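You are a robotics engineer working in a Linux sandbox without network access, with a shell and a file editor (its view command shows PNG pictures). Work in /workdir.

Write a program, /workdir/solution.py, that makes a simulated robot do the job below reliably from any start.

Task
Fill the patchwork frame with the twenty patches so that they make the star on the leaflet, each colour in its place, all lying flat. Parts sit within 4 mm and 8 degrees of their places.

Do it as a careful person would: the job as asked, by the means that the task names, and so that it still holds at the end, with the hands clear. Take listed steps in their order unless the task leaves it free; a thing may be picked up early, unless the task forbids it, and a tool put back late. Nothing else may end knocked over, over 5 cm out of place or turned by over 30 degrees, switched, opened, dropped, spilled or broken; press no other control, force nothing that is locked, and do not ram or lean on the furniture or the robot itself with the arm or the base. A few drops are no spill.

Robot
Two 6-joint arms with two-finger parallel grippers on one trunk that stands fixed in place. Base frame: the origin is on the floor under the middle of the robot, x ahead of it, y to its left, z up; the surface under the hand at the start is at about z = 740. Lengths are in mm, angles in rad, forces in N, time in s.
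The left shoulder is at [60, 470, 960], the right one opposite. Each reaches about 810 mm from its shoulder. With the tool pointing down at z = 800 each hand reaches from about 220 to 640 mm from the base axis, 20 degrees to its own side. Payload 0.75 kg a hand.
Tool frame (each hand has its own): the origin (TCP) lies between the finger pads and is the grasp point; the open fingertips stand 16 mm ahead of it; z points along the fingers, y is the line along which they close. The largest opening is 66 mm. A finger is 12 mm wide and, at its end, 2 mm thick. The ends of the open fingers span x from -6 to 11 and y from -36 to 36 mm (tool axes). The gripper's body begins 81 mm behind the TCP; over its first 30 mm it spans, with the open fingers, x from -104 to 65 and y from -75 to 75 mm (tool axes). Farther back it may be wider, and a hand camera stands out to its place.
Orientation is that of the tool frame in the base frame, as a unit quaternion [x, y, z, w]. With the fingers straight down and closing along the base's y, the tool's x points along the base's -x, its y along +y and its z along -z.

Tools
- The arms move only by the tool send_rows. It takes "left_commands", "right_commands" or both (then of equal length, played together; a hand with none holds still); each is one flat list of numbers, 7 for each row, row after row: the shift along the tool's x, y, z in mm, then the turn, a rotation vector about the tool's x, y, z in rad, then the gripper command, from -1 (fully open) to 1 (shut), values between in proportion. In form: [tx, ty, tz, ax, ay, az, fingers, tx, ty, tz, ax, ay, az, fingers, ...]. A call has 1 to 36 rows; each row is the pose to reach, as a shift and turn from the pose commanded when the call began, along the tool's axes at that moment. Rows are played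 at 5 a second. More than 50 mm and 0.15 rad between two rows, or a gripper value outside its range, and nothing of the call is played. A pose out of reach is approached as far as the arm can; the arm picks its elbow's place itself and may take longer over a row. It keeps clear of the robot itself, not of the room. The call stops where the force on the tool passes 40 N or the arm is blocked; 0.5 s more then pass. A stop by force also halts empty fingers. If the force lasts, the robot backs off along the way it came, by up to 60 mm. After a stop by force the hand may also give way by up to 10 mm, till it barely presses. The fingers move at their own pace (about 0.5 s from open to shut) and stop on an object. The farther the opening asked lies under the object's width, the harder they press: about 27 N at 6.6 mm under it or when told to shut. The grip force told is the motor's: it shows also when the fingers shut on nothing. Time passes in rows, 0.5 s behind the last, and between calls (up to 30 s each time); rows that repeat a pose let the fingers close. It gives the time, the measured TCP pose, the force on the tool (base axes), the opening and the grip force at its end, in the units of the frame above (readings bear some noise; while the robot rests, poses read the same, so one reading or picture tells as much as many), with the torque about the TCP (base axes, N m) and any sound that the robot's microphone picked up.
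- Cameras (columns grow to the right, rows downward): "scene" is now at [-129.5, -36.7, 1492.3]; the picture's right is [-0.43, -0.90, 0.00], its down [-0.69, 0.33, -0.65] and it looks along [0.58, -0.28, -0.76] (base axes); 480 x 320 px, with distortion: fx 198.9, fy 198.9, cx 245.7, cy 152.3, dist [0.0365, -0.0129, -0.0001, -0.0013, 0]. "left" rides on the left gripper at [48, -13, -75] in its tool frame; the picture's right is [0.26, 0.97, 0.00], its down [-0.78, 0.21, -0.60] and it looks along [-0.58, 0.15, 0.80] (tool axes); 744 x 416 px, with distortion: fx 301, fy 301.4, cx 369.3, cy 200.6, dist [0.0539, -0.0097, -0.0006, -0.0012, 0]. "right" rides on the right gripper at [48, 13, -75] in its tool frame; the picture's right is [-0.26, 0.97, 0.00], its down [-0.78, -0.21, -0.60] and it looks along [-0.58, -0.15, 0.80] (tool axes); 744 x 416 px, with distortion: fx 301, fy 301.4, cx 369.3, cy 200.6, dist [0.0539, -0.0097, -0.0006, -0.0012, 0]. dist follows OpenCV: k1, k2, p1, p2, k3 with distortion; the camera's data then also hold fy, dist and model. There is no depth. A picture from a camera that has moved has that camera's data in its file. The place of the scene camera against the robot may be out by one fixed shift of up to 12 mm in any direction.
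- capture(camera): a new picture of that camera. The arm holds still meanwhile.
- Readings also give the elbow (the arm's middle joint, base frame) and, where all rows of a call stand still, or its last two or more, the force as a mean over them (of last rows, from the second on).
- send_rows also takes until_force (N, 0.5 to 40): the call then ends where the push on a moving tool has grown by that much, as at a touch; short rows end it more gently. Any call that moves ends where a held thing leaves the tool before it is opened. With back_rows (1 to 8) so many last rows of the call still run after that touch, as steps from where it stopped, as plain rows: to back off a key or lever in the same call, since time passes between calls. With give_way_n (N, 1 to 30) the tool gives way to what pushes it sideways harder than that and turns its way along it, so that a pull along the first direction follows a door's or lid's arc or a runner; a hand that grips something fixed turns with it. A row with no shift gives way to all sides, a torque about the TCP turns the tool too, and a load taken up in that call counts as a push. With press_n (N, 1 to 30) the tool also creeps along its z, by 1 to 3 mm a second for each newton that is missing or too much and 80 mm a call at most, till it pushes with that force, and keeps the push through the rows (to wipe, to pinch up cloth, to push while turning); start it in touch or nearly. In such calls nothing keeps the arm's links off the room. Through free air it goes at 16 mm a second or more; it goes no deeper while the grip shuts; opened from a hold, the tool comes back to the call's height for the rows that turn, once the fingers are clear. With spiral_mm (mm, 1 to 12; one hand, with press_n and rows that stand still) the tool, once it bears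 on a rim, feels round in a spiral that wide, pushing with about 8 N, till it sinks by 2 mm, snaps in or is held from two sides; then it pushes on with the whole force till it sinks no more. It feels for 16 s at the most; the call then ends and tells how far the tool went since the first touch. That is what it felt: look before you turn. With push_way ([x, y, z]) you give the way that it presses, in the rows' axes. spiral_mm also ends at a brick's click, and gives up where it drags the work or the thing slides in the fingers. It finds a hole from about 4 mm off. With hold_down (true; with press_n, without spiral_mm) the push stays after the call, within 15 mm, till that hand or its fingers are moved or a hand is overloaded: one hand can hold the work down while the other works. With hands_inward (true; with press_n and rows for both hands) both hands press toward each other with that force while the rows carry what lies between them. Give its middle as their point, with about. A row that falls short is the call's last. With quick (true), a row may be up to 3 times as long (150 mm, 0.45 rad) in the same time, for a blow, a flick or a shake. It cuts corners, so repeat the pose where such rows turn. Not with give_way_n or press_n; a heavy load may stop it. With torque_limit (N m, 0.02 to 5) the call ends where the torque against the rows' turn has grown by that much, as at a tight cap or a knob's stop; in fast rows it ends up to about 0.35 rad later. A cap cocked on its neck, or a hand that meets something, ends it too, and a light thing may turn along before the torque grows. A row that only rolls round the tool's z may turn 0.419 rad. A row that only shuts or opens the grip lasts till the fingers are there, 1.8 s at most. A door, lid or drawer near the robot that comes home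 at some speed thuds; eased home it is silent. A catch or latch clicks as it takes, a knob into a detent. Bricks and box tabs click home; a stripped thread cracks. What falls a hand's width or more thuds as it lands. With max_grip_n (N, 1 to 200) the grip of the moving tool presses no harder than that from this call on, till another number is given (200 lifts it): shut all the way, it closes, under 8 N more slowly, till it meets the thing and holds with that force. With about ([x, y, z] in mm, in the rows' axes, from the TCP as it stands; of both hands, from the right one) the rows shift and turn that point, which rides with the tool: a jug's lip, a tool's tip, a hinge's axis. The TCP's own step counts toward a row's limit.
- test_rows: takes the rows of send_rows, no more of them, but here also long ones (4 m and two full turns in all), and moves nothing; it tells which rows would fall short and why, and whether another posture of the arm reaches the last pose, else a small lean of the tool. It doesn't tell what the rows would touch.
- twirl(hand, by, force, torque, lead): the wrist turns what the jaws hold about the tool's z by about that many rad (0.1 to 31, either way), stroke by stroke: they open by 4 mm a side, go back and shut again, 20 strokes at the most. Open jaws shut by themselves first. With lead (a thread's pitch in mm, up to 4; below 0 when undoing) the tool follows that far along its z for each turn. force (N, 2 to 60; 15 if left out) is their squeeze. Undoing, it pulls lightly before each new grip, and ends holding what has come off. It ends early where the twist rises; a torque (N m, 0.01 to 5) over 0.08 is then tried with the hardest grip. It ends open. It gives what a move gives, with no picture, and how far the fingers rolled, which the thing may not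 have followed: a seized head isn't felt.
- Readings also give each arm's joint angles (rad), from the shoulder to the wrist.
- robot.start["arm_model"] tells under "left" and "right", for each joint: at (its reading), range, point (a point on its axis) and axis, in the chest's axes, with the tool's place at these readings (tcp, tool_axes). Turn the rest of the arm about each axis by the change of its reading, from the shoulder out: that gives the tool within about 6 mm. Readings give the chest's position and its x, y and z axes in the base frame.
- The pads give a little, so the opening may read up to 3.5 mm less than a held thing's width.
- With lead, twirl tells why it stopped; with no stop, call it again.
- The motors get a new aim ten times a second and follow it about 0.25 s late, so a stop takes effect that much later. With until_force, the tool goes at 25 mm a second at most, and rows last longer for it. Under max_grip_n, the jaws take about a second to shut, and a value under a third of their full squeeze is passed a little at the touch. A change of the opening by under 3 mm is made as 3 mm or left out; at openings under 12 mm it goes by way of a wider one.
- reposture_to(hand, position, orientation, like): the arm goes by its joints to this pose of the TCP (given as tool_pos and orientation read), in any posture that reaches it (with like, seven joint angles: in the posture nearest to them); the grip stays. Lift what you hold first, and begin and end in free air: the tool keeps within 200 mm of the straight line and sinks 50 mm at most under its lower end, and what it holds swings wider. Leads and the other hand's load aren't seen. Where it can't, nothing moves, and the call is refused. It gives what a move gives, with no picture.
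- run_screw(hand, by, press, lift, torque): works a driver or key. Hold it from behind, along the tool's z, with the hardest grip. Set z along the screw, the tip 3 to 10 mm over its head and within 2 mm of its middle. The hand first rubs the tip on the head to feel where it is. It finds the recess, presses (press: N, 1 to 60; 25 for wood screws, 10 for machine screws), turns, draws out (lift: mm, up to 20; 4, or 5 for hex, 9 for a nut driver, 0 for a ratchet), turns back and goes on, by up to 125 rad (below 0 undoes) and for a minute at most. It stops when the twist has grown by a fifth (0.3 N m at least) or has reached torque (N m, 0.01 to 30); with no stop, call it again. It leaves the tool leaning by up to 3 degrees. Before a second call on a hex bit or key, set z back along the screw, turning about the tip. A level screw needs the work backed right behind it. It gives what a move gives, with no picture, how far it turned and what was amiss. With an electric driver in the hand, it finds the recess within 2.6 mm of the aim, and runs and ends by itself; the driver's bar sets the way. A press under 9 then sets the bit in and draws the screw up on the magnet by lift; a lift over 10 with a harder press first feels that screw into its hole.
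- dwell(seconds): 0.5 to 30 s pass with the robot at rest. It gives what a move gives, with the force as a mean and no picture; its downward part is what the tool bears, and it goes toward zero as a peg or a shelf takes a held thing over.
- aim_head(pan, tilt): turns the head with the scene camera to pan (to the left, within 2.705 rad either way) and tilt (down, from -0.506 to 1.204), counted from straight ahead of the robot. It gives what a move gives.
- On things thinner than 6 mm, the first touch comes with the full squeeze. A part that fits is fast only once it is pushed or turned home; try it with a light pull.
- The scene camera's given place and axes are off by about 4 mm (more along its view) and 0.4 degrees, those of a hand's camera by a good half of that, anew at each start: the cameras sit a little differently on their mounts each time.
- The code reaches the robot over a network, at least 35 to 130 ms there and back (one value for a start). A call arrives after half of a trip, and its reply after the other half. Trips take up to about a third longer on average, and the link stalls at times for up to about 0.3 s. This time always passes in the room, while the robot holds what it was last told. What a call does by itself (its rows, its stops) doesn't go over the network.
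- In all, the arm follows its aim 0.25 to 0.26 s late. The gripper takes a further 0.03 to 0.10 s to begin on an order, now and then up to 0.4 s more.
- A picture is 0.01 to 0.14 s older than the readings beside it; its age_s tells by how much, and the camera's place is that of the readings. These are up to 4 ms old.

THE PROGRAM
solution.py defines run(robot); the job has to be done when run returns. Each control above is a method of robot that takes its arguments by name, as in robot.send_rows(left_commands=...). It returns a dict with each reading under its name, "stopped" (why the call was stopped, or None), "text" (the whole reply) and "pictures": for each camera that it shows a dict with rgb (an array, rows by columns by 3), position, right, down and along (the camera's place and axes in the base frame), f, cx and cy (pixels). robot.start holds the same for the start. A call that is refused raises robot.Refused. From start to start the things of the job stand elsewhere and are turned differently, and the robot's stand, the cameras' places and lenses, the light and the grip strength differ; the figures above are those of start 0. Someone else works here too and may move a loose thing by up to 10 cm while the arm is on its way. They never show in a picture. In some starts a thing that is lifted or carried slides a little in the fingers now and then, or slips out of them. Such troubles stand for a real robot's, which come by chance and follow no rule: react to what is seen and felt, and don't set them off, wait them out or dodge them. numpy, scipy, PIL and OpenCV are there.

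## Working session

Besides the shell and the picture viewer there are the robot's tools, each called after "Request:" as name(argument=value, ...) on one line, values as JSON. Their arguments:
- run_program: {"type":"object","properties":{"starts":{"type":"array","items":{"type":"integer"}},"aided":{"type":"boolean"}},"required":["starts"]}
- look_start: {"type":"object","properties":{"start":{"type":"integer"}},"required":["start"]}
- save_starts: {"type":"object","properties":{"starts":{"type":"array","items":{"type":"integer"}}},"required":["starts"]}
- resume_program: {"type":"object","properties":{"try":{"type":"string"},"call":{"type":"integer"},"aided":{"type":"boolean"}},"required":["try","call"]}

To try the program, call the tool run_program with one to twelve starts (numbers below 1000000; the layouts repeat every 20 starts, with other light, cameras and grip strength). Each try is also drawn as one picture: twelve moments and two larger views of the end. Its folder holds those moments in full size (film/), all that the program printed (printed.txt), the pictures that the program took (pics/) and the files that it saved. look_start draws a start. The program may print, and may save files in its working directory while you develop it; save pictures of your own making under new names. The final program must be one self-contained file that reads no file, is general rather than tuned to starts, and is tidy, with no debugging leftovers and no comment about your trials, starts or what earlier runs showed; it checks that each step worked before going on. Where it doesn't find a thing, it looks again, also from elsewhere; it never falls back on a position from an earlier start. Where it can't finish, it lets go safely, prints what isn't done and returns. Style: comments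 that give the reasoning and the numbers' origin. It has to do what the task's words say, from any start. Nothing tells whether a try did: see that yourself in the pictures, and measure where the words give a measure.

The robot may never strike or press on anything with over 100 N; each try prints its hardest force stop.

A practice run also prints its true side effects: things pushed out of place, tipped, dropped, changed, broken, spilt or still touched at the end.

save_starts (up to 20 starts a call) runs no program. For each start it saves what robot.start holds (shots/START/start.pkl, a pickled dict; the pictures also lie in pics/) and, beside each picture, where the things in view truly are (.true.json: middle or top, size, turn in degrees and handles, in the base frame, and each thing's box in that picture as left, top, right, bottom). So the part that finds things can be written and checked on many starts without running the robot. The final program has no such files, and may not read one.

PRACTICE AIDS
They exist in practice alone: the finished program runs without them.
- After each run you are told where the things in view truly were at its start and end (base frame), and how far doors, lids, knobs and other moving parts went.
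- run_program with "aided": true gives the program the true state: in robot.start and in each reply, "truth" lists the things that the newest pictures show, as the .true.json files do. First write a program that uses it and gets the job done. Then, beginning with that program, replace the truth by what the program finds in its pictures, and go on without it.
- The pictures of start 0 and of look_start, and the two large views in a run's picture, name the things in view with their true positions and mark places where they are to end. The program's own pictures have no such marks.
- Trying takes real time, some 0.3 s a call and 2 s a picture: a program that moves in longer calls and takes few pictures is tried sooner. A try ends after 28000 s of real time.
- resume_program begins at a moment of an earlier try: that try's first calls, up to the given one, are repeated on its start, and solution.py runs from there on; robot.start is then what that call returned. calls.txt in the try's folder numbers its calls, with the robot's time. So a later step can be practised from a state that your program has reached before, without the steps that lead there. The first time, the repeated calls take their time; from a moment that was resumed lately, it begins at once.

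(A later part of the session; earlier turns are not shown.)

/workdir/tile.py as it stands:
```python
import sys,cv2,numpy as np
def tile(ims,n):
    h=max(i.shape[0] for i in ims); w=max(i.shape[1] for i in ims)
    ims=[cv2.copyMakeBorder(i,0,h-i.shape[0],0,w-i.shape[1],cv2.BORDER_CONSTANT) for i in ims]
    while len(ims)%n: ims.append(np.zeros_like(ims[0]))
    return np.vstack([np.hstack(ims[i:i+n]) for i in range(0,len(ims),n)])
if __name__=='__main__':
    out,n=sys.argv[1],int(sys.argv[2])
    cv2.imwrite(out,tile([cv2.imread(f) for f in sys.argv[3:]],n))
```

```bash
cd /workdir; grep -E "MOVE|!!|hunt|HUNT|RECOVER|STOPPED" runs/018_start46/dev.txt | cut -c1-150; echo; awk '$1>=225 && $1<=250' runs/018_start57/dev.txt | cut -c1-150;  awk '$1>=465 && $1<=486' runs/018_start57/dev.txt | cut -c1-150
```

```text
  78   232 == MOVE right green [ 510.1 -336.4  744.    -2.4] -> cell 5 [427.  -76.5 747.5  89.2] grip -0 lean -0 cost 0.0
  96   269 == MOVE right green [480.7  31.9 744.  -11.6] -> cell 0 [548.4 -77.6 747.4  -0.8] grip -105 lean 25 cost 2.3
  99   279 HUNT green [480.7  31.9] (50, 140)
 102   290 hunt True
 102   290 !! confirm Setback('a green patch is not where it was')
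 102   290 RECOVER width 66.1
 105   294 == MOVE left green [419.1 189.6 744.   -2. ] -> spot [290.  -40.  740.   82.5] grip -0 lean -0 cost 3.3
 119   318 == MOVE right green [291.3 -41.2 739.7  82.5] -> cell 10 [ 425.3 -197.4  747.2  179.2] grip -0 lean -0 cost 0.0
 139   356 == MOVE left green [492.9 183.5 744.   -4.5] -> spot [290.  -40.  740.   82.5] grip -0 lean -0 cost 3.3
 155   388 == MOVE right green [291.  -40.9 739.9  82.4] -> cell 15 [ 546.1 -199.4  747.4  -90.9] grip -0 lean -0 cost 0.0
 174   425 == MOVE right green [481.1  80.8 744.   78. ] -> cell 0 [547.8 -78.2 747.7  89.2] grip 165 lean 30 cost 4.5
 192   453 == MOVE right cream [ 577.5 -359.7  744.   -10.5] -> cell 11 [ 421.4 -137.3  748.2  179.4] grip -0 lean -0 cost 0.0
 211   488 == MOVE right cream [ 562.7 -497.8  744.   -17.8] -> cell 16 [ 485.3 -202.5  747.8  -90.9] grip -0 lean -0 cost 0.0
 230   522 == MOVE left cream [560.2 160.2 744.   -5.5] -> spot [310. -60. 740. -90.] grip 180 lean 8 cost 3.8
 247   562 == MOVE right cream [311.3 -61.4 740.7 -89.6] -> cell 6 [487.5 -73.7 747.6  89.4] grip -67 lean -8 cost 0.2
 267   604 == MOVE left cream [550.8  44.6 744.   -8.4] -> spot [330. -60. 740. -15.] grip 158 lean 20 cost 5.6
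 283   636 == MOVE right cream [331.  -59.9 740.1 -15.3] -> cell 1 [ 550.9 -138.6  747.8   -0.7] grip -165 lean 8 cost 0.3
 305   678 == MOVE right pink [ 493.2 -492.9  744.     0.9] -> cell 13 [ 434.1 -108.4  748.   179.4] grip -0 lean -0 cost 0.0
 324   716 == MOVE right blue [ 414.5 -331.9  744.   -63.6] -> cell 7 [458.8 -84.4 747.9  -0.9] grip -53 lean -8 cost 0.2
 342   752 == MOVE right blue [ 434.7 -412.2  744.    81.3] -> cell 12 [ 433.7 -166.   747.7   89.3] grip 45 lean -8 cost 0.2
 360   785 == MOVE right blue [ 440.6 -166.5  747.8   87.9] -> cell 12 [ 432.8 -165.4  747.6   89.1] grip -0 lean -0 cost 0.0
 377   810 == MOVE right pink [ 419.2 -486.5  744.    -8. ] -> cell 18 [ 455.9 -191.5  747.3  -90.8] grip -150 lean -8 cost 0.2
 395   850 == MOVE right blue [ 351.5 -395.7  744.   -88.2] -> cell 17 [ 514.9 -191.2  747.7  179.2] grip 105 lean 8 cost 0.3
 411   880 == MOVE left pink [429.5 119.2 744.   50. ] -> spot [290. -40. 740.  30.] grip 23 lean -0 cost 3.4
 427   910 == MOVE right pink [290.2 -40.9 740.5  31.1] -> cell 3 [ 539.6 -167.4  747.9   -0.6] grip -128 lean -0 cost 0.2
 446   948 == MOVE left pink [ 350.   200.9  744.  -178.8] -> spot [290.  -40.  740.  -82.5] grip 135 lean -0 cost 3.8
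 461   979 == MOVE right pink [290.8 -41.5 740.5 -82.5] -> cell 8 [517.5 -84.3 747.7  89.8] grip 112 lean 8 cost 0.5
 479  1016 == MOVE left blue [343.9 114.4 744.   86.1] -> spot [290. -40. 740.  15.] grip 60 lean -0 cost 3.8
 497  1061 == MOVE right blue [291.5 -42.8 740.5  13.7] -> cell 2 [ 541.8 -108.5  747.7  -90.1] grip 112 lean -15 cost 0.7
 515  1097 == MOVE right yellow [332.5  43.8 744.   -7.2] -> cell 4 [ 509.7 -116.6  747.5   -0.1] grip 45 lean -8 cost 0.2
 532  1123 == MOVE right red [ 362.6 -324.6  744.    83.8] -> cell 9 [ 466.9 -116.9  747.6  180. ] grip -83 lean 8 cost 0.2
 547  1148 == MOVE right red [ 349.8 -475.7  744.    -1.6] -> cell 19 [ 509.2 -157.8  747.5  -90.3] grip -0 lean 8 cost 0.4
 563  1175 == MOVE right red [ 511.  -157.2  747.6  -90.3] -> cell 19 [ 508.9 -157.8  747.8  -90.3] grip -0 lean -0 cost 0.0
 573  1188 == MOVE right red [ 510.1 -156.1  747.5  -90.4] -> cell 19 [ 509.2 -157.5  748.1  -89.9] grip -0 lean -0 cost 0.0
 585  1204 == MOVE right green [ 549.7 -195.9  748.   -90.6] -> cell 15 [ 549.3 -197.4  747.8  -89.8] grip -83 lean -0 cost 0.0
 596  1225 == MOVE right blue [ 517.  -190.   747.8  179.2] -> cell 17 [ 514.4 -190.1  747.9  179.9] grip -0 lean -0 cost 0.0
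 607  1240 == MOVE right blue [ 513.3 -189.   748.5  179.7] -> cell 17 [ 513.2 -190.   748.   179.8] grip -0 lean -0 cost 0.0
 617  1252 == MOVE right blue [ 514.2 -190.5  748.1  179.8] -> cell 17 [ 513.2 -190.3  747.7  179.8] grip -0 lean -0 cost 0.0
 627  1265 == MOVE right blue [ 513.5 -188.9  748.6 -179.8] -> cell 17 [ 512.  -190.   747.8  179.7] grip -0 lean -0 cost 0.0
 637  1278 == MOVE right blue [ 514.5 -189.5  748.2  179.8] -> cell 17 [ 513.2 -190.1  747.8  179.8] grip -0 lean -0 cost 0.0
 650  1295 == MOVE right blue [ 513.4 -189.6  748.3  179.7] -> cell 17 [ 513.5 -190.   747.8  179.8] grip -0 lean -0 cost 0.0
 660  1308 == MOVE right blue [ 513.5 -189.9  748.5  179.7] -> cell 17 [ 513.5 -190.1  747.8  179.8] grip -0 lean -0 cost 0.0
 670  1321 == MOVE right blue [ 514.5 -189.6  748.3 -179.8] -> cell 17 [ 513.2 -190.   747.8  179.7] grip -0 lean -0 cost 0.0
 680  1334 == MOVE right blue [ 513.5 -189.6  748.1  179.6] -> cell 17 [ 512.3 -189.9  747.7  179.6] grip -0 lean -0 cost 0.0
 690  1347 == MOVE right blue [ 512.8 -189.1  748.1  179.8] -> cell 17 [ 511.7 -189.9  747.8  179.7] grip -0 lean -0 cost 0.0
 701  1362 == MOVE right blue [ 515.  -189.6  748.7 -179.5] -> cell 17 [ 513.4 -190.   747.9  179.9] grip -0 lean -0 cost 0.0
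 712  1376 == MOVE right blue [ 513.7 -189.6  748.5  179.7] -> cell 17 [ 513.4 -190.5  747.7  179.9] grip -0 lean -0 cost 0.0
 723  1390 == MOVE right blue [ 514.7 -190.5  748.4 -179.8] -> cell 17 [ 513.4 -190.3  747.8  179.9] grip -0 lean -0 cost 0.0
 733  1404 == MOVE right blue [ 513.8 -189.1  748.5  179.5] -> cell 17 [ 512.4 -190.3  747.7  179.7] grip -0 lean -0 cost 0.0
 744  1418 == MOVE right blue [ 514.  -189.8  748.   179. ] -> cell 17 [ 512.7 -190.2  747.5  179.5] grip -0 lean -0 cost 0.0
 755  1432 == MOVE right blue [ 513.1 -189.9  748.4  179.2] -> cell 17 [ 513.1 -190.3  747.7  179.7] grip -0 lean -0 cost 0.0
 765  1445 == MOVE right blue [ 513.8 -189.4  748.2  179.8] -> cell 17 [ 512.3 -190.2  747.5  179.6] grip -0 lean -0 cost 0.0
 776  1459 == MOVE right green [ 549.3 -197.7  748.   -89.8] -> cell 15 [ 545.7 -197.7  748.   -90. ] grip -105 lean -0 cost 0.0
 786  1474 == MOVE right pink [ 459.3 -188.1  747.5  -90.6] -> cell 18 [ 456.6 -190.6  747.4  -90.2] grip -0 lean -0 cost 0.0
 798  1497 == MOVE right blue [ 512.9 -188.4  747.8  179.7] -> cell 17 [ 517.4 -190.1  747.7 -180. ] grip -0 lean -0 cost 0.0
 812  1523 == MOVE right pink [ 542.8 -165.1  747.7    0.5] -> cell 3 [ 541.3 -166.1  747.7    0. ] grip -0 lean -8 cost 0.2
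 824  1543 == MOVE right yellow [406.7  37.6 744.  -10.7] -> cell 14 [ 468.1 -158.1  747.6  179.9] grip -98 lean 15 cost 0.7

 226   488    refit cream  True 1.00/51 d[-0.7 -0.5  0.7  0.1  0.  -0.1]
 228   492       nudge [-0.1  0.1 11.6] -> [ 0.6 -0.6  0.5] -0.1 False
 229   493    picked width 10.9 [-1.8  0.  30.8]
 231   495    refit cream held True 0.98/32 d[-0.2 -0.9  0.4 -0.1  0.1  0.7]
 234   507    refit cream held True 0.99/37 d[ 0.9  0.1 -0.5  0.  -0.1 -2.1]
 236   511       nudge [0.3 0.1 4.1] -> [ 0.  -0.7  3.9] 0.1
 237   512       nudge [ 0.  -0.7  3.9] -> [-0.2 -0.7  4. ] 0.1
 238   514       nudge [-0.2 -0.7  4. ] -> [ 0.8 -1.7  3.7] -0.1
 238   514 !! put_down Setback('something is in the way of a patch')
 238   514 RECOVER width 10.9
 243   527    refit cream held True 0.99/36 d[ 0.  -0.3 -1.1 -0.  -0.1 -1.8]
 245   531       nudge [ 0.5 -0.8  3.3] -> [0.4 0.  4.2] -0.1
 246   532       nudge [0.4 0.  4.2] -> [ 1.  -1.8  2.5] -0.1
 249   536    refit cream  True 0.97/46 d[ 0.4  0.1  0.4  0.1  0.  -0.2]
 249   536 == MOVE right cream [331.4 -62.1 740.4 -52.8] -> cell 1 [574.2 -91.9 747.4  -3.9] grip -158 lean 20 cost 1.6
 467   960    refit blue  True 0.98/82 d[-1.3 -0.1  0.6 -0.  -0.1 -0.6]
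 467   960 == MOVE right blue [332.  -61.1 740.6 156.8] -> cell 2 [566.2 -62.2 748.6 -94. ] grip -60 lean 20 cost 2.1
 470   970    refit blue  True 0.97/62 d[ 0.2 -0.4  0.  -0.  -0.  -0.1]
 472   974       nudge [-1.  -0.1 11.2] -> [-0.1  0.1 -1.3] 0.0 False
 473   976       nudge [-0.1  0.1 -1.3] -> [0.1 0.4 0.9] -0.0 False
 474   977    picked width 10.9 [-3.8  0.  31. ]
 476   979    refit blue held True 0.97/31 d[ 0.5 -0.7 -0.2  0.  -0.  -0.1]
 477   984 STOPPED stopped in row 19 (right hand): the held thing left the tool; the commanded pose is now the measured one
 477   984 !! drive Stopped('stopped in row 19 (right hand): the held thing left the tool; the commanded pose is now the measured one')
 477   984 RECOVER width 0.0
 480   988 HUNT blue [559. -66.] (50, 140)
 482   994 hunt True
 482   994 == MOVE right blue [ 545.   -64.   748.6 -103.9] -> cell 2 [566.2 -62.2 748.6 -94. ] grip -22 lean 20 cost 2.8
 485  1003    refit blue  True 0.98/75 d[-2.1  1.4 -0.  -0.  -0.  -0.1]
```

```bash
cd /workdir; awk '$1>=547 && $1<=660' runs/018_start46/dev.txt | cut -c1-150; echo ...; awk '$1>=765 && $1<=826' runs/018_start46/dev.txt | grep -v nudge | cut -c1-150; cat lib.py
```

```text
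 547  1148    frame 0.90/117 d[ 0.   0.2 -0.   0.1  0.  -0. ]
 547  1148    refit red  True 0.76/64 d[-0.  -0.1 -0.3 -0.1 -0.   0. ]
 547  1148    LAID off packed [ 0.1 -0.4 -0.3] 0.0 deg
 547  1148 == MOVE right red [ 349.8 -475.7  744.    -1.6] -> cell 19 [ 509.2 -157.8  747.5  -90.3] grip -0 lean 8 cost 0.4
 549  1153    refit red  True 0.98/73 d[ 1.  -0.6  0.3 -0.1 -0.   0.3]
 551  1156       nudge [-0.2  0.5 11.6] -> [-0.4 -0.3 -0.7] 0.1 False
 552  1158    picked width 11.0 [-0.5  0.  29.2]
 554  1160    refit red held True 0.97/45 d[-0.9  0.1  0.3 -0.   0.1 -0.1]
 557  1166    frame 0.59/52 d[ 1.   0.6  0.4 -0.1 -0.1 -0. ]
 557  1166    refit red held True 0.67/31 d[ 0.1  0.1  0.1  0.1  0.1 -0.1]
 558  1168       nudge [-0.7  0.4  3.5] -> [-0.2 -0.4 -0.1] 0.1 False
 559  1170       nudge [-0.2 -0.4 15.4] -> [-0.9 -0.5 -0.8] -0.1
 560  1172       nudge [-1.9 -0.5  0.7] -> [0.5 0.2 0.9] -0.1 True
 563  1175    frame 0.72/68 d[-1.2 -0.6  0.2 -0.1 -0.   0. ]
 563  1175    refit red  True 0.75/46 d[-0.   0.1 -0.1  0.1 -0.   0.3]
 563  1175    LAID off packed [ 2.   0.6 -0.2] 0.0 deg
 563  1175 == MOVE right red [ 511.  -157.2  747.6  -90.3] -> cell 19 [ 508.9 -157.8  747.8  -90.3] grip -0 lean -0 cost 0.0
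 565  1178    refit red  True 0.88/60 d[ 0.3 -0.3 -1.   0.1 -0.1  0. ]
 567  1182       nudge [-0.6 -0.5 10.9] -> [0.6 1.3 0.2] 0.1 False
 568  1183    picked width 11.0 [ 1.4  0.  29.8]
 569  1183    frame 0.61/47 d[-0.1 -0.1  0.5  0.  -0.   0.2]
 569  1183    refit red held True 0.71/21 d[ 1.2 -0.7 -0.3  0.1  0.1  0.2]
 570  1185       nudge [ 2.2 -0.7 -2.1] -> [-0.2  0.1  0.5] -0.2 False
 573  1188    frame 0.57/67 d[ 0.1  0.3  0.5  0.  -0.   0.2]
 573  1188    refit red  True 0.98/64 d[ 0.1 -0.  -0.5  0.1 -0.   0. ]
 573  1188    LAID off packed [ 1.   1.3 -0.5] -0.5 deg
 573  1188 == MOVE right red [ 510.1 -156.1  747.5  -90.4] -> cell 19 [ 509.2 -157.5  748.1  -89.9] grip -0 lean -0 cost 0.0
 575  1190    refit red  True 0.99/65 d[-0.1  0.  -0.5  0.1 -0.   0.1]
 577  1194       nudge [ 0.1  0.1 12. ] -> [ 0.2 -0.2 -1. ] 0.1 False
 578  1196    picked width 11.0 [ 2.9  0.  28.9]
 579  1196    frame 0.79/46 d[-0.   0.   0.6 -0.  -0.  -0.1]
 579  1196    refit red held True 0.96/28 d[ 1.  -0.1  0.2 -0.1  0.   0.4]
 580  1198       nudge [ 1.6  1.  -0.9] -> [-1.   0.1 -0.7] -0.0 True
 581  1199       nudge [-1.   0.1 -0.7] -> [ 1.5  0.7 -0.4] -0.0 True
 582  1200       nudge [ 1.5  0.7 -0.4] -> [ 0.4  0.8 -0.1] -0.0 True
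 585  1204    frame 0.71/64 d[-0.1 -0.1  0.2  0.  -0.   0.2]
 585  1204    refit red  True 0.97/63 d[ 0.1 -0.  -0.5  0.1 -0.   0. ]
 585  1204    LAID off packed [ 0.8  1.2 -0.5] -0.5 deg
 585  1204 == MOVE right green [ 549.7 -195.9  748.   -90.6] -> cell 15 [ 549.3 -197.4  747.8  -89.8] grip -83 lean -0 cost 0.0
 588  1215    refit green  True 0.98/64 d[0.9 0.3 0.6 0.  0.  1.4]
 590  1219       nudge [-1.1 -0.7 10.1] -> [ 0.1  0.1 -0.6] -0.0 False
 591  1220    picked width 11.2 [ 2.1  0.  28.6]
 592  1220    frame 0.60/62 d[-0.7 -1.1  0.5  0.1 -0.   0.2]
 592  1220    refit green held True 0.96/26 d[ 0.5 -2.9  0.3 -0.1 -0.1 -0.9]
 593  1222       nudge [-1.1  0.8 -0.3] -> [-0.3  0.1  1.1] -0.2 True
 596  1225    frame 0.63/110 d[-2.   1.   0.4  0.  -0.  -0.5]
 596  1225    refit green  True 0.98/60 d[0.  0.3 0.3 0.  0.  0.2]
 596  1225    LAID off packed [3.1 0.1 0.4] 0.0 deg
 596  1225 == MOVE right blue [ 517.  -190.   747.8  179.2] -> cell 17 [ 514.4 -190.1  747.9  179.9] grip -0 lean -0 cost 0.0
 598  1227    refit blue  True 0.98/70 d[-0.4  0.5  0.6 -0.  -0.1  0.4]
 600  1231       nudge [ 0.5  0.5 11.8] -> [ 0.2 -0.4 -0. ] -0.0 False
 601  1232    picked width 11.2 [ 1.8  0.  29.5]
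 602  1232    frame 0.48/27 d[-0.9 -0.   0.5  0.  -0.  -0.1]
 602  1232    refit blue held True 0.97/27 d[-0.4  0.3  0.3  0.1 -0.1  0.3]
 603  1235       nudge [ 5.1 -0.2  0. ] -> [ 1.1  0.4 -0.3] 0.2 True
 604  1236       nudge [ 1.1  0.4 -0.3] -> [-0.3  0.8 -0.2] 0.1 True
 607  1240    frame 0.54/56 d[-0.1  0.1  0.4  0.  -0.  -0. ]
 607  1240    refit blue  True 0.96/75 d[-0.1  0.   0.5 -0.  -0.1  0.1]
 607  1240    LAID off packed [0.  1.1 0.5] -0.0 deg
 607  1240 == MOVE right blue [ 513.3 -189.   748.5  179.7] -> cell 17 [ 513.2 -190.   748.   179.8] grip -0 lean -0 cost 0.0
 609  1242    refit blue  True 0.96/76 d[-0.2  0.4  0.5 -0.  -0.1  0.3]
 611  1246       nudge [-0.2  0.9 11.5] -> [ 0.1 -0.4  1. ] -0.0 False
 612  1247    picked width 11.0 [ 2.2  0.  30.6]
 613  1247    frame 0.61/35 d[ 1.1 -0.   0.4  0.  -0.   0.1]
 613  1247    refit blue held True 0.93/30 d[ 0.3 -0.   0.6 -0.1 -0.3 -0.2]
 614  1249       nudge [-0.7  0.8  0.1] -> [-0.3 -0.6 -0. ] 0.0 True
 617  1252    frame 0.60/68 d[-1.2 -0.3  0.2  0.   0.  -0. ]
 617  1252    refit blue  True 0.97/76 d[-0.1  0.   0.3 -0.  -0.1  0.1]
 617  1252    LAID off packed [ 1.  -0.2  0.4] -0.1 deg
 617  1252 == MOVE right blue [ 514.2 -190.5  748.1  179.8] -> cell 17 [ 513.2 -190.3  747.7  179.8] grip -0 lean -0 cost 0.0
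 619  1254    refit blue  True 0.97/76 d[-0.3 -0.2  0.3  0.1 -0.1  0.1]
 621  1258       nudge [ 0.1 -0.7 11.8] -> [-0.3 -0.4 -0.9] -0.1 False
 622  1260    picked width 11.0 [ 2.3  0.  28.7]
 623  1260    frame 0.54/27 d[ 0.2  0.2  0.4  0.  -0.  -0.1]
 623  1260    refit blue held True 0.92/25 d[ 0.2  0.1  0.2 -0.  -0.2 -0.5]
 624  1261       nudge [ 1.9  0.5 -0.3] -> [-0.5  0.6 -0.4] -0.1 True
 627  1265    frame 0.53/61 d[-1.2  0.3  0.3  0.  -0.  -0.1]
 627  1265    refit blue  True 0.96/75 d[-0.5  0.1  0.8 -0.  -0.1  0.2]
 627  1265    LAID off packed [1.4 1.1 0.8] 0.5 deg
 627  1265 == MOVE right blue [ 513.5 -188.9  748.6 -179.8] -> cell 17 [ 512.  -190.   747.8  179.7] grip -0 lean -0 cost 0.0
 629  1268    refit blue  True 0.92/74 d[ 0.2  0.1  0.2  0.  -0.   0.2]
 631  1272       nudge [-0.2  0.5 11.4] -> [ 0.5 -0.3 -0.1] 0.0 False
 632  1273    picked width 11.2 [ 2.1  0.  29.6]
 633  1273    frame 0.45/34 d[ 2.1 -0.4  0.4  0.   0.   0.2]
 633  1273    refit blue held True 0.93/29 d[ 0.2 -0.   0.3 -0.1 -0.3 -0.2]
 634  1275       nudge [-0.5  1.3 -0.2] -> [-0.5  0.4 -0.2] 0.1 True
 637  1278    frame 0.60/67 d[-1.   0.2  0.2  0.  -0.  -0.1]
 637  1278    refit blue  True 0.92/75 d[-0.3  0.1  0.4  0.  -0.1 -0.4]
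 637  1278    LAID off packed [1.3 0.7 0.4] 0.0 deg
 637  1278 == MOVE right blue [ 514.5 -189.5  748.2  179.8] -> cell 17 [ 513.2 -190.1  747.8  179.8] grip -0 lean -0 cost 0.0
 639  1281    refit blue  True 0.97/76 d[ 0.3  0.1  0.5  0.  -0.1 -0.1]
 641  1284       nudge [-1.9 -1.3 -1.6] -> [ 0.2 -0.6 -1.3] -0.0 True
 642  1286       nudge [ 0.2 -0.6 10.7] -> [-0.8 -0.4 -0.4] -0.1 False
 643  1288    picked width 11.2 [ 2.7  0.  29.7]
 644  1288    frame 0.56/29 d[ 0.2  0.   0.4  0.  -0.  -0. ]
 644  1288    refit blue held True 0.92/29 d[ 0.   0.4  0.4  0.  -0.2  0.3]
 645  1289       nudge [1.8 0.5 0.2] -> [-0.9  0.3  0.2] -0.2 True
 646  1290       nudge [-0.9  0.3  0.2] -> [ 1.2 -0.3  1.2] -0.2 True
 647  1292       nudge [ 1.2 -0.3  1.2] -> [-0.3  0.1  1.3] 0.0 True
 650  1295    frame 0.48/58 d[ 0.1  0.   0.3  0.  -0.   0. ]
 650  1295    refit blue  True 0.96/75 d[-0.2  0.   0.5  0.  -0.1  0.1]
 650  1295    LAID off packed [-0.1  0.4  0.5] -0.0 deg
 650  1295 == MOVE right blue [ 513.4 -189.6  748.3  179.7] -> cell 17 [ 513.5 -190.   747.8  179.8] grip -0 lean -0 cost 0.0
 652  1298    refit blue  True 0.97/76 d[ 0.1  0.4  0.3 -0.  -0.   0.2]
 654  1301       nudge [ 0.1  0.7 11.8] -> [ 0.3 -0.1  2. ] -0.1 False
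 655  1303       nudge [ 0.3 -0.1  2. ] -> [ 0.   0.  -0.9] -0.1 False
 656  1304    picked width 11.0 [ 2.7  0.  28.7]
 657  1304    frame 0.56/27 d[-0.2  0.   0.5  0.  -0.  -0. ]
 657  1304    refit blue held True 0.93/27 d[ 0.4  0.1  0.6 -0.  -0.4 -0.6]
 660  1308    frame 0.50/60 d[ 0.3 -0.1  0.3  0.1 -0.   0. ]
 660  1308    refit blue  True 0.97/74 d[-0.1 -0.   0.6 -0.1 -0.1  0.1]
 660  1308    LAID off packed [-0.   0.2  0.6] -0.0 deg
 660  1308 == MOVE right blue [ 513.5 -189.9  748.5  179.7] -> cell 17 [ 513.5 -190.1  747.8  179.8] grip -0 lean -0 cost 0.0
...
 765  1445    frame 0.55/65 d[-0.4 -0.2 -0.1  0.  -0.1 -0.1]
 765  1445    refit blue  True 0.97/75 d[-0.4  0.   0.7  0.  -0.1  0.3]
 765  1445    LAID off packed [1.5 0.8 0.7] 0.2 deg
 765  1445 == MOVE right blue [ 513.8 -189.4  748.2  179.8] -> cell 17 [ 512.3 -190.2  747.5  179.6] grip -0 lean -0 cost 0.0
 767  1447    refit blue  True 0.96/75 d[ 0.   0.2  0.8  0.  -0.1  0.1]
 770  1453    picked width 11.0 [ 1.9  0.  29.8]
 771  1453    frame 0.58/29 d[ 0.5  0.1  0.3  0.  -0.   0.1]
 771  1453    refit blue held True 0.94/29 d[ 0.2  0.1  0.5  0.  -0.3  0.4]
 776  1459    frame 0.50/60 d[ 0.6 -0.1  0.5  0.   0.   0.3]
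 776  1459    refit blue  True 0.97/76 d[-0.1  0.   0.5 -0.1 -0.1 -0.1]
 776  1459    LAID off packed [-0.8  1.4  0.5] -0.8 deg
 776  1459 == MOVE right green [ 549.3 -197.7  748.   -89.8] -> cell 15 [ 545.7 -197.7  748.   -90. ] grip -105 lean -0 cost 0.0
 778  1462    refit green  True 1.00/50 d[ 0.5  0.3  0.  -0.   0.1 -0.2]
 781  1468    picked width 11.2 [ 1.5  0.  30.2]
 782  1468    frame 0.57/103 d[ 1.7 -0.5 -0.2  0.1 -0.1  0.2]
 782  1468    refit green held True 0.91/28 d[-0.6 -1.3 -0.1 -0.   0.1  0.3]
 786  1474    frame 0.70/137 d[-1.1 -0.2 -0.1  0.  -0.1 -0.4]
 786  1474    refit green  True 0.95/57 d[ 0.   0.1  0.2 -0.   0.1  0. ]
 786  1474    LAID off packed [1.6 0.6 0.1] -0.4 deg
 786  1474 == MOVE right pink [ 459.3 -188.1  747.5  -90.6] -> cell 18 [ 456.6 -190.6  747.4  -90.2] grip -0 lean -0 cost 0.0
 789  1485    refit pink  True 0.80/69 d[-0.1 -0.9  0.4 -0.1 -0.1 -0.2]
 792  1491    picked width 11.0 [ 2.6  0.  29.1]
 793  1491    frame 0.51/33 d[ 0.5  0.4 -0.1  0.   0.   0.2]
 793  1491    refit pink held True 0.85/37 d[ 0.1 -0.1  0.3 -0.2 -0.3  0. ]
 798  1497    frame 0.84/95 d[ 2.4  0.2  0.2  0.  -0.   0.1]
 798  1497    refit pink  True 0.82/60 d[-0.1  0.   0.5 -0.2 -0.1 -0.2]
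 798  1497    LAID off packed [-0.6  1.5  0.6] -0.2 deg
 798  1497 == MOVE right blue [ 512.9 -188.4  747.8  179.7] -> cell 17 [ 517.4 -190.1  747.7 -180. ] grip -0 lean -0 cost 0.0
 801  1509    refit blue  True 0.97/77 d[ 0.5  0.6  0.4 -0.  -0.1 -0.6]
 804  1514    picked width 11.0 [ 3.   0.  29.8]
 805  1514    frame 0.70/43 d[-0.3 -0.1  0.4  0.   0.  -0.1]
 805  1514    refit blue held True 0.93/31 d[-0.2  0.1  0.4  0.  -0.3  0.4]
 812  1523    frame 0.87/97 d[-0.  -0.1  0.1  0.1 -0.   0.1]
 812  1523    refit blue  True 0.99/74 d[-0.2  0.   0.8 -0.  -0.1  0.1]
 812  1523    LAID off packed [1.1 0.7 0.8] -0.4 deg
 812  1523 == MOVE right pink [ 542.8 -165.1  747.7    0.5] -> cell 3 [ 541.3 -166.1  747.7    0. ] grip -0 lean -8 cost 0.2
 815  1531    refit pink  True 0.90/54 d[-0.2 -0.   0.4 -0.1 -0.  -0.9]
 818  1537    picked width 11.0 [ 5.8  0.  29.9]
 819  1537    frame 0.95/58 d[ 0.5  0.1  0.   0.   0.  -0.1]
 819  1537    refit pink held True 0.96/26 d[-0.7 -0.1  0.1 -0.1 -0.   0.4]
 824  1543    frame 0.97/83 d[ 0.1 -0.2  0.   0.   0.  -0. ]
 824  1543    refit pink  True 0.88/58 d[-0.2 -0.1  0.6 -0.1 -0.1 -0.2]
 824  1543    LAID off packed [-0.5  0.3  0.6] -0.3 deg
 824  1543 == MOVE right yellow [406.7  37.6 744.  -10.7] -> cell 14 [ 468.1 -158.1  747.6  179.9] grip -98 lean 15 cost 0.7
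 826  1549    refit yellow  True 0.97/73 d[-0.1  0.3 -0.2 -0.   0.   0.1]
import pickle,json,time,glob,types,sys,os
for f in sorted(glob.glob('/workdir/src/[a-z]_*.py')): exec(compile(open(f).read(),f,'exec'))
from tile import tile
np.set_printoptions(precision=2,suppress=True,linewidth=200)
def show(rgb,g=.7): return (255*np.clip(rgb/255.,0,1)**g).astype(np.uint8)[...,::-1].copy()
def grey(m): return cv2.cvtColor((255*np.clip(m,0,1)).astype(np.uint8),cv2.COLOR_GRAY2BGR)
def scene(told):
    p=Picture(told); p.balance(p.table_white(np.array([450,-130]),400)); return p
class Replay:
    def __init__(s,start): s.start=start; s.next=None
    def capture(s,camera): return s.next
def pictures(run,cal=None,tags=None):
    """yields (tag, hand, picture, truth) of a Spy log"""
    log=pickle.load(open(run+'/log.pkl','rb')); R=Replay(log[0][2]); H={s:Hand(R,s) for s in ('right','left')}
    if cal is None: cal=pickle.load(open(run+'/out.pkl','rb'))
    for s,h in H.items():
        if s in cal: h.offset,h.mount,h.white=cal[s]; h.calibrated=True
    for tag,kw,r in log[1:]:
        if 'right_width' in r:
            for h in H.values(): h._read(r)
        if tag.startswith('capture') and kw['camera']!='scene' and (tags is None or tag.split(':')[1] in tags):
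            R.next=r; h=H[kw['camera']]; yield tag.split(':')[1],h,h.look(),r.get('truth')
CAL7={'right':(np.array([17,12,-9,-50,29,19])/1e3,pose(exp_rot([7.2e-3,1.2e-3,.1e-3])@exp_rot(MOUNT['right'][1]),np.array(MOUNT['right'][0])+[-3.1,.07,1.4]),None)}
COLS={'green':(0,255,0),'cream':(255,255,255),'pink':(255,0,255),'blue':(255,128,0),'yellow':(0,255,255),'red':(0,0,255)}
def draw(im,p,kind,place,c=None,w=1):
    for s in (kind.body,KNOB): cv2.polylines(im,[cv2.convexHull((np.clip(p.pixels(carry(place,s.corners)),-3e3,3e3)*16).astype(np.int32))],True,c or COLS[kind.name],w,cv2.LINE_AA,4)
def true_place(t):
    """pose of a patch (my convention) from a truth entry"""
    m=flat_pose(*t['centre'][:2],t['foot_top_z'][0],np.radians(t['yaw'])); n=t['name']
    if n.startswith('large'): return m@flat_pose(0,3.4,0,np.pi/2),LARGE
    if n.startswith('small'): return m@flat_pose(-7.3,-7.3,0,0),SMALL
    return m,SQUARE
FILES=[]
def load(run):
    FILES[:]=sorted((f for f in glob.glob(run+'/pics/*.png') if not os.path.basename(f).startswith('000')),key=lambda f:int(os.path.basename(f).split('_')[0]))
    log,EV=pickle.load(open(run+'/log2.pkl','rb')); return log,dict(EV)
def unpack(r):
    def rgb(x): return cv2.imread(FILES[x-1])[...,::-1].copy() if isinstance(x,int) else cv2.imdecode(x,1) if x.ndim<3 else x
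    r=dict(r); r['pictures']={c:{**p,'rgb':rgb(p['rgb'])} for c,p in r['pictures'].items()}; return r
KIND={k.name:k for k in KINDS}
def picture_at(log,EV,i):
    """hand, picture, snapshot for capture call i"""
    R=Replay(log[0][2]); side=log[i][1]['camera']; h=Hand(R,side); s=EV[i] if i in EV else EV[min(EV)]
    h.offset,h.mount,h.white,h.stand=(*s['cal'][side],np.eye(4))[:4]; h.whites=[h.white]; h.calibrated=True
    h._read([r for _,_,r in log[:i] if side+'_width' in r][-1]); R.next=unpack(log[i][2]); return h,h.look(),s
def shot(log,EV,i,model=True):
    h,p,s=picture_at(log,EV,i); im=show(p.colour*230)
    if model:
        for k,(n,pl) in enumerate(s['patches']):
            if k==s['held']: pl=h.tool@s['in_hand']
            if carry(inverse(p.place),pl[:3,3])[2]>40: draw(im,p,KIND[n],pl)
    cv2.putText(im,str(i),(8,20),0,.6,(0,0,255),2); return im
```

```bash
cd /workdir; cat t30.py; sed -n '1,/^class Table/p' src/b_vision.py
```

```text
from lib import *
import lib
def frame_view(log,EV,i,zoom=2):
    h,p,s=picture_at(log,EV,i)
    P=[Patch(KIND[n],pl if k!=s['held'] else h.tool@s['in_hand']) for k,(n,pl) in enumerate(s['patches'])]
    P=[q for k,q in enumerate(P) if np.abs((inverse(s['frame'])@q.place)[:2,3]).max()<INNER or k==s['held']]
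    rec={}; fe=lib.fit_edges
    def spy(picture,prior,sigma,measure,reaches):
        def m(place,reach):
            r=measure(place,reach); rec['r']=r; return r
        return fe(picture,prior,sigma,m,reaches)
    lib.fit_edges=spy
    f=lib.fit_frame(p,levelled(s['frame'],FLOOR_Z),FRAME_KNOWN,(8,5,3),solids_of(P)); lib.fit_edges=fe
    im=cv2.resize(show(p.colour*230),None,fx=zoom,fy=zoom,interpolation=cv2.INTER_CUBIC)
    pts,found,normal,w,_=rec['r']; at=p.pixels(carry(f.place,pts))
    for a,b in zip(at,found):
        cv2.circle(im,tuple(((a+.5)*zoom).astype(int).tolist()),1,(0,255,0),-1); cv2.circle(im,tuple(((b+.5)*zoom).astype(int).tolist()),1,(255,0,0),-1)
    print(i,f.share,f.hits,difference(levelled(s['frame'],FLOOR_Z),f.place),np.sqrt(np.diag(f.covariance))[:3])
    return im
if __name__=='__main__':
    log,EV=load(sys.argv[1]); ims=[frame_view(log,EV,int(i)) for i in sys.argv[2:]]
    cv2.imwrite('v/a.png',np.vstack(ims))
# ----------------------------------------------------------------------------
# Pictures and edge fitting
# ----------------------------------------------------------------------------

TABLE_Z = 740.0
# The finger on the tool's +y side, fully shut, as two convex pieces (mm, tool frame),
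# triangulated from the hand cameras' pictures at several openings.
FINGER = (np.array([(7.5, 0, 16.3), (-2.5, 0, 16.3), (7.5, 2, 16.3), (-2.5, 2, 16.3),
                    (20.5, 28.5, -45), (-23, 6, -45), (19, 5.5, -45)]),
          np.array([(15, 6, -33), (25, 28, -44), (27, 44, -60), (0, 6, -30), (-42, 6, -60), (0, 60, -60)]))


def finger_pieces(opening):
    return [(piece + [0, opening / 2, 0]) * [1, side, 1] for piece in FINGER for side in (-1, 1)]


def disc(radius):
    return cv2.getStructuringElement(cv2.MORPH_ELLIPSE, (2 * int(radius) + 1,) * 2)


def grow(mask, radius):
    return cv2.dilate(mask.astype(np.uint8), disc(radius)) > 0


def ramp(value, zero, one):
    return np.clip((value - zero) / (one - zero), 0, 1)


def sample(image, pixels):
    """Bilinear lookup at an array of (column, row); zero outside the image."""
    flat = np.asarray(pixels, np.float32).reshape(len(pixels), -1, 2)
    values = cv2.remap(image.astype(np.float32, copy=False), flat, None, cv2.INTER_LINEAR)
    return values.reshape(np.shape(pixels)[:-1] + image.shape[2:])


def fill_hull(image, pixels, value):
    hull = cv2.convexHull(np.round(np.clip(pixels, -5e3, 5e3) * 16).astype(np.int32))
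    cv2.fillConvexPoly(image, hull, value, shift=4)


class Picture:
    """An undistorted picture. `place` is the camera's pose in the base frame and
    `clear` marks the pixels that show the room and not the fingers."""

    def __init__(self, told):
        self.focal = np.array([told["f"], told.get("fy", told["f"])])
        self.centre = np.array([told["cx"], told["cy"]])
        k = np.array([[self.focal[0], 0, self.centre[0]], [0, self.focal[1], self.centre[1]], [0, 0, 1]])
        self.shape = told["rgb"].shape[:2]
        source, _ = cv2.initUndistortRectifyMap(k, np.array(told.get("dist", [0] * 5), float), None, k,
                                                self.shape[::-1], cv2.CV_32FC2)
        self.rgb = cv2.remap(told["rgb"].astype(np.float32), source, None, cv2.INTER_LINEAR,
                             borderMode=cv2.BORDER_REPLICATE)
        self.clear = ((source > 1) & (source < np.array(self.shape[::-1]) - 2)).all(axis=-1)
        axes = Rotation.from_matrix(np.transpose([told["right"], told["down"], told["along"]]))
        self.place = pose(axes.as_matrix(), told["position"])

    def pixels(self, points, place=None):
        seen = carry(inverse(self.place if place is None else place), points)
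        return seen[..., :2] / np.maximum(seen[..., 2:], 1) * self.focal + self.centre

    def on_plane(self, pixels, z):
        flat = (np.asarray(pixels, float) - self.centre) / self.focal
        rays = np.concatenate([flat, np.ones_like(flat[..., :1])], axis=-1) @ self.place[:3, :3].T
        return self.place[:3, 3] + rays * (z - self.place[2, 3]) / np.minimum(rays[..., 2:], -1e-3)

    def hide_fingers(self, mount, opening, margin):
        fingers = np.zeros(self.shape, np.uint8)
        for piece in finger_pieces(opening):
            fill_hull(fingers, self.pixels(piece, mount), 1)
        self.clear &= ~grow(fingers, margin)

    def usable(self, strips):
        """Along each strip: is the picture clear for 3 px on either side?"""
        clear = sample(self.clear, strips[:, :, 2]) > 0.99
        return clear & shifted(clear, 6) & shifted(clear, -6)

    def table_white(self, middle, radius):
        """The table is the brightest large surface around the work, and nearly neutral."""
        rows, columns = np.mgrid[:self.shape[0]:3, :self.shape[1]:3]
        ground = self.on_plane(np.stack([columns, rows], axis=-1), TABLE_Z)
        near = (np.linalg.norm(ground[..., :2] - middle, axis=-1) < radius) & self.clear[::3, ::3]
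        colours = self.rgb[::3, ::3][near if near.sum() > 100 else self.clear[::3, ::3]]
        level = colours.min(axis=1)
        return np.median(colours[level > 0.85 * np.percentile(level, 95)], axis=0)

    def balance(self, white):
        """Colours relative to the table's white. Shade leaves the two log ratios
        nearly as they are; the constant keeps grain in the dark from passing for colour."""
        self.colour = self.rgb / white.astype(np.float32)
        smooth = cv2.GaussianBlur(self.colour, (0, 0), 0.8)
        self.light = smooth.mean(axis=-1)
        logs = np.log(smooth + 0.04)
        self.redness = logs[..., 0] - logs[..., 1]
        self.blueness = logs[..., 2] - logs[..., 1]
        self.whiteness = logs.min(axis=-1)
        self.likeness = {}

    def pale(self):
        """White, cream, or the cream cloth's pink spots."""
        return (ramp(self.light, 0.3, 0.45) * ramp(np.abs(self.redness - 0.15), 0.35, 0.25)
                * ramp(self.blueness - self.redness, 0.04, 0) * ramp(self.blueness, -0.35, -0.25))

    def wood(self):
        warmth = self.redness - self.blueness
        share = self.redness / np.maximum(warmth, 0.1)
        return (ramp(warmth, 0.35, 0.55) * ramp(warmth, 1.35, 1.15)
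                * ramp(share, 0.15, 0.25) * ramp(share, 0.75, 0.6))


def ground_grid(x_range, y_range, step, z):
    x, y = np.meshgrid(np.arange(*x_range, step), np.arange(*y_range, step), indexing="ij")
    return np.stack([x, y, np.full(x.shape, float(z))], axis=-1)


def moved_by(place, change):
    """A pose shifted and turned (six numbers) in its own axes."""
    return place @ pose(exp_rot(change[3:]), change[:3])


def difference(place, other):
    step = inverse(place) @ other
    return np.r_[step[:3, 3], log_rot(step[:3, :3])]


class Solid:
    """A convex body, given by its corners."""

    def __init__(self, corners):
        self.corners = np.array(corners, float)
        self.planes = np.unique(ConvexHull(self.corners).equations.round(5), axis=0)

    def outline(self, picture, place):
        """The ends of the edges that bound it in a picture, each with its outward direction."""
        pixels = picture.pixels(carry(place, self.corners))
        ring = cv2.convexHull(pixels.astype(np.float32), returnPoints=False)[:, 0]
        ends = [(self.corners[i], self.corners[j]) for i, j in zip(ring, np.roll(ring, 1))]
        return [(a, b, 0.01 * (a + b - 2 * self.corners.mean(axis=0))) for a, b in ends]

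    def blocks(self, place, eye, points):
        """Which of the lines of sight from `eye` to `points` pass through it?"""
        first, last = (carry(inverse(place), p) @ self.planes[:, :3].T + self.planes[:, 3] for p in (eye, points))
        crossing = first / np.where(first == last, 1e-9, first - last)
        enters = np.where(first > 0, np.where(last > 0, 1, crossing), 0).max(axis=-1)
        return enters < np.where((last > 0) & (first <= 0), crossing, 1).min(axis=-1)


def in_sight(picture, points, solids):
    """Which points aren't hidden behind any of the (solid, pose) pairs? A body that a
    point merely touches doesn't count."""
    eye = picture.place[:3, 3]
    short = points + 0.015 * (eye - points)
    visible = np.ones(len(points), bool)
    for solid, place in solids:
        visible &= ~solid.blocks(place, eye, short)
    return visible


class Edges:
    """Points on the model's edges (in the thing's own frame), with the direction of
    the edge and the direction that points out of the thing."""

    def __init__(self, segments, spacing):
        rows = []
        for a, b, outward, kind in segments:
            length = np.linalg.norm(b - a)
            count = max(int(length / spacing), 1)
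            rows += [(a + (b - a) * (i + 0.5) / count, (b - a) / length, outward, kind) for i in range(count)]
        self.points, self.along, self.outward, self.kind = (np.array(column) for column in zip(*rows))

    def profiles(self, picture, place, reach):
        """Where each point falls in the picture, its outward normal there, the offsets
        along that normal, and pixels to sample: per point, offset and step along the edge."""
        at = picture.pixels(carry(place, self.points))
        along = picture.pixels(carry(place, self.points + self.along)) - at
        along /= np.linalg.norm(along, axis=1, keepdims=True) + 1e-9
        normal = along[:, ::-1] * [-1, 1]
        outward = picture.pixels(carry(place, self.points + self.outward)) - at
        normal *= np.sign((outward * normal).sum(axis=1, keepdims=True))
        offsets = np.arange(-reach - 6, reach + 6.1, 0.5)
        strips = (at[:, None, None] + offsets[:, None, None] * normal[:, None, None]
                  + np.arange(-2, 3)[:, None] * along[:, None, None])
        return at, normal, offsets, strips


def shifted(profiles, steps):
    return np.roll(profiles, -steps, axis=1)


def step_response(colours, likeness):
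    """High where the colour changes sharply and the thing's own colour lies on the inner
    side only. The colour change alone sets the exact position: it isn't biased by blur."""
    slope = np.linalg.norm(gaussian_filter1d(colours, 2, axis=1, order=1), axis=-1)
    slope /= colours.mean(axis=(1, 2))[:, None] + 0.1
    inner = np.mean([shifted(likeness, -k) for k in range(4, 10)], axis=0)
    outer = np.mean([shifted(likeness, k) for k in range(4, 12)], axis=0)
    return slope / (slope + 0.05) * ramp(inner - outer, 0.1, 0.45), slope


def strongest(response, sharp, offsets, reach):
    """Offset and strength of each profile's best peak, with a mild liking for near ones."""
    peak = (sharp >= shifted(sharp, 1)) & (sharp > shifted(sharp, -1)) & (np.abs(offsets) <= reach)
    score = np.where(peak, response, 0)
    best, i = (score * (1 - 0.4 * (offsets / reach) ** 2)).argmax(axis=1).clip(1, len(offsets) - 2), np.arange(len(score))
    a, b, c = sharp[i, best - 1], sharp[i, best], sharp[i, best + 1]
    return offsets[best] + 0.25 * (a - c) / np.minimum(a - 2 * b + c, -1e-9), score[i, best]


class Fit:
    """A pose found in one picture, its covariance, the number of edge points that
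    agree with it (to 1.2 px or 0.65 mm) and their share, by weight, of those that should be visible."""

    def __init__(self, place, covariance, hits, share):
        self.place, self.covariance, self.hits, self.share = place, covariance, hits, share


def fit_edges(picture, prior, sigma, measure, reaches):
    """Move a pose until the model's edges lie on the picture's, with a shrinking search
    range. `measure(place, reach)` gives model points, their pixels, normals, weights
    and the weight of all the points that were looked at."""
    place = prior
    for reach in reaches:
        points, found, normal, weight, looked = measure(place, reach)
        if len(points) < 4:
            return Fit(place, np.diag(sigma ** 2), 0, 0.0)
        for scale in np.array([0.6, 0.4, 0.3, 0.2, 0.2, 0.2]) * reach:
            at = picture.pixels(carry(place, points))
            miss = ((found - at) * normal).sum(axis=1)
            slopes = np.stack([((picture.pixels(carry(moved_by(place, 1e-4 * e), points)) - at) * normal).sum(axis=1)
                               for e in np.eye(6)], axis=1) / 1e-4
            # Neighbouring points share their errors, so each counts as one of 1 px at best.
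            w = weight / (1 + (miss / scale) ** 2) ** 2 / max(1, scale) ** 2
            covariance = np.linalg.inv(slopes.T @ (slopes * w[:, None]) + np.diag(sigma ** -2))
            place = moved_by(place, covariance @ (slopes.T @ (w * miss) - difference(prior, place) / sigma ** 2))
    distance = np.linalg.norm(carry(place, points) - picture.place[:3, 3], axis=1)
    agree = np.abs(miss) < np.maximum(1.2, 0.65 * picture.focal[0] / distance)
    return Fit(place, covariance, agree.sum(), weight[agree].sum() / looked)


# ----------------------------------------------------------------------------
# The frame
# ----------------------------------------------------------------------------

# Measured in the hand cameras' pictures (mm). The frame's origin is the middle of its floor.
FLOOR_Z = 748.0
CELL = 40.0
INNER, OUTER, RIM = 80.35, 95.0, 7.3
RIM_EDGE, GRID_LINE = 0, 1


def frame_edges(eye):
    """The rim's outline as seen from `eye` (frame coordinates), and the floor's grid."""
    segments = []
    for quarter in range(4):
        turn = rz(quarter * np.pi / 2)
        out = (turn.T @ eye)[0]
        lines = [(OUTER, RIM if out < OUTER else TABLE_Z - FLOOR_Z, OUTER - 2, 1, RIM_EDGE),
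                 (INNER, 0 if out < INNER else RIM, INNER - 2, -1, RIM_EDGE)]
        segments += [(turn @ [x, -half, z], turn @ [x, half, z], turn @ [side, 0, 0], kind)
                     for x, z, half, side, kind in lines]
        if quarter < 2:
            segments += [(turn @ [x, y + 3, 0], turn @ [x, y + CELL - 3, 0], turn[:, 0], GRID_LINE)
                         for x in (-CELL, 0, CELL) for y in np.arange(-2, 2) * CELL]
    return Edges(segments, 3.0)


RIM_BAR = Solid(list(itertools.product((INNER, OUTER), (-OUTER, OUTER), (0, RIM))))


def rim_solids(frame):
    return [(RIM_BAR, frame @ pose(rz(quarter * np.pi / 2))) for quarter in range(4)]


def search_frame(picture, middle, radius):
    """Slide a square ring over the wood-coloured parts of the picture, seen from above.
    Gives the best pose and how well the visible part of the ring is filled (0 to 1)."""
    step, half = 3.0, 111.0
    grid = ground_grid(middle[0] + np.array([-1, 1]) * (radius + half),
                       middle[1] + np.array([-1, 1]) * (radius + half), step, FLOOR_Z + RIM / 2)
    pixels = picture.pixels(grid)
    clear = sample(picture.clear, pixels)
    wood = sample(picture.wood(), pixels) * clear
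    local = ground_grid((-half, half + 1), (-half, half + 1), step, 0)
    best = (-np.inf, None, 0.0)
    for yaw in np.radians(np.arange(-45, 45, 3.0)):
        out = np.abs(local @ rz(yaw)).max(axis=-1)
        ring = ((out > INNER) & (out < OUTER)).astype(np.float32)
        # The very middle doesn't count: the yellow patches there may pass for wood.
        beside = (((out > CELL + 10) & (out < INNER - 10)) | ((out > OUTER + 8) & (out < half))).astype(np.float32)
        on, visible = (cv2.matchTemplate(image, ring / ring.sum(), cv2.TM_CCORR) for image in (wood, clear))
        off = cv2.matchTemplate(wood, beside / beside.sum(), cv2.TM_CCORR)
        score = on - 0.25 * visible - 2 * off
        i, j = np.unravel_index(score.argmax(), score.shape)
        if score[i, j] > best[0]:
            x, y, _ = grid[i, j] + half
            best = (score[i, j], flat_pose(x, y, FLOOR_Z, yaw), (on[i, j] - 2 * off[i, j]) / max(visible[i, j], 0.3))
    return best[1:]


def fit_frame(picture, prior, sigma, reaches, solids=()):
    layers = np.dstack([picture.colour, picture.wood()])

    def measure(place, reach):
        edges = frame_edges(carry(inverse(place), picture.place[:3, 3]))
        at, normal, offsets, strips = edges.profiles(picture, place, reach)
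        profiles = sample(layers, strips).mean(axis=2)
        usable = picture.usable(strips) & in_sight(picture, carry(place, edges.points), solids)[:, None]
        response, sharp = step_response(profiles[..., :3], profiles[..., 3])
        # The grid is thin dark lines; they all look alike, so they join in only at the end.
        dip = gaussian_filter1d(np.log(profiles[..., :3].mean(axis=-1) + 0.03), 2, axis=1, order=2)
        line = (edges.kind == GRID_LINE)[:, None]
        response = np.where(line, np.maximum(dip, 0) / (np.abs(dip) + 0.01) * (profiles[..., 3] < 0.5), response)
        offset, strength = strongest(response * usable, np.where(line, dip, sharp), offsets, reach)
        looked = usable[:, len(offsets) // 2] & (~line[:, 0] | (reach < 9))
        good = looked & (strength > 0.25)
        weight = np.where(line[:, 0], 1.0, 0.5)
        return (edges.points[good], (at + offset[:, None] * normal)[good], normal[good],
                weight[good], weight[looked].sum())

    return fit_edges(picture, prior, sigma, measure, reaches)


# ----------------------------------------------------------------------------
# The table: trays and leaflet, from the scene camera
# ----------------------------------------------------------------------------

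TRAY_Z = 744.0
TRAY_HALF = np.array([157.0, 124.0])
LEAFLET_LEAN = 0.2     # it stands leaning back; mm per mm of height, on the safe side


class Table:
```

```bash
cd /workdir; export OMP_NUM_THREADS=1 OPENBLAS_NUM_THREADS=1; python3 t30.py runs/018_start46 596 650; python3 t31.py runs/018_start46 | tail -5; cat t31.py
```

```text
596 0.6329787234042553 110 [-1.99  1.02 -0.01  0.    0.   -0.01] [0.11 0.17 0.28]
650 0.4772727272727273 66 [ 0.13  0.09 -0.14 -0.   -0.   -0.  ] [0.35 0.23 0.25]
from lib import *
run=sys.argv[1]; a,b=int(sys.argv[2]),int(sys.argv[3])
log,EV=load(run); idx=sorted(EV)
for i,n in zip(idx,idx[1:]):
    if not a<=i<=b: continue
    t=log[i][2].get('truth'); f=[x for x in t if 'frame' in x['name']]
    if not f: continue
    F=EV[n]['frame']; 
    if not np.allclose(F,EV[i]['frame']): print(i,log[i][1]['camera'],'held' if EV[i]['held'] is not None else '    ','est',F[:3,3],'%.1f'%np.degrees(yaw_of(F)),'true',f[0]['centre'][:2],f[0]['yaw'],'diff',F[:2,3]-f[0]['centre'][:2])Traceback (most recent call last):
  File "/workdir/t31.py", line 2, in <module>
    run=sys.argv[1]; a,b=int(sys.argv[2]),int(sys.argv[3])
                             ~~~~~~~~^^^
IndexError: list index out of range
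```

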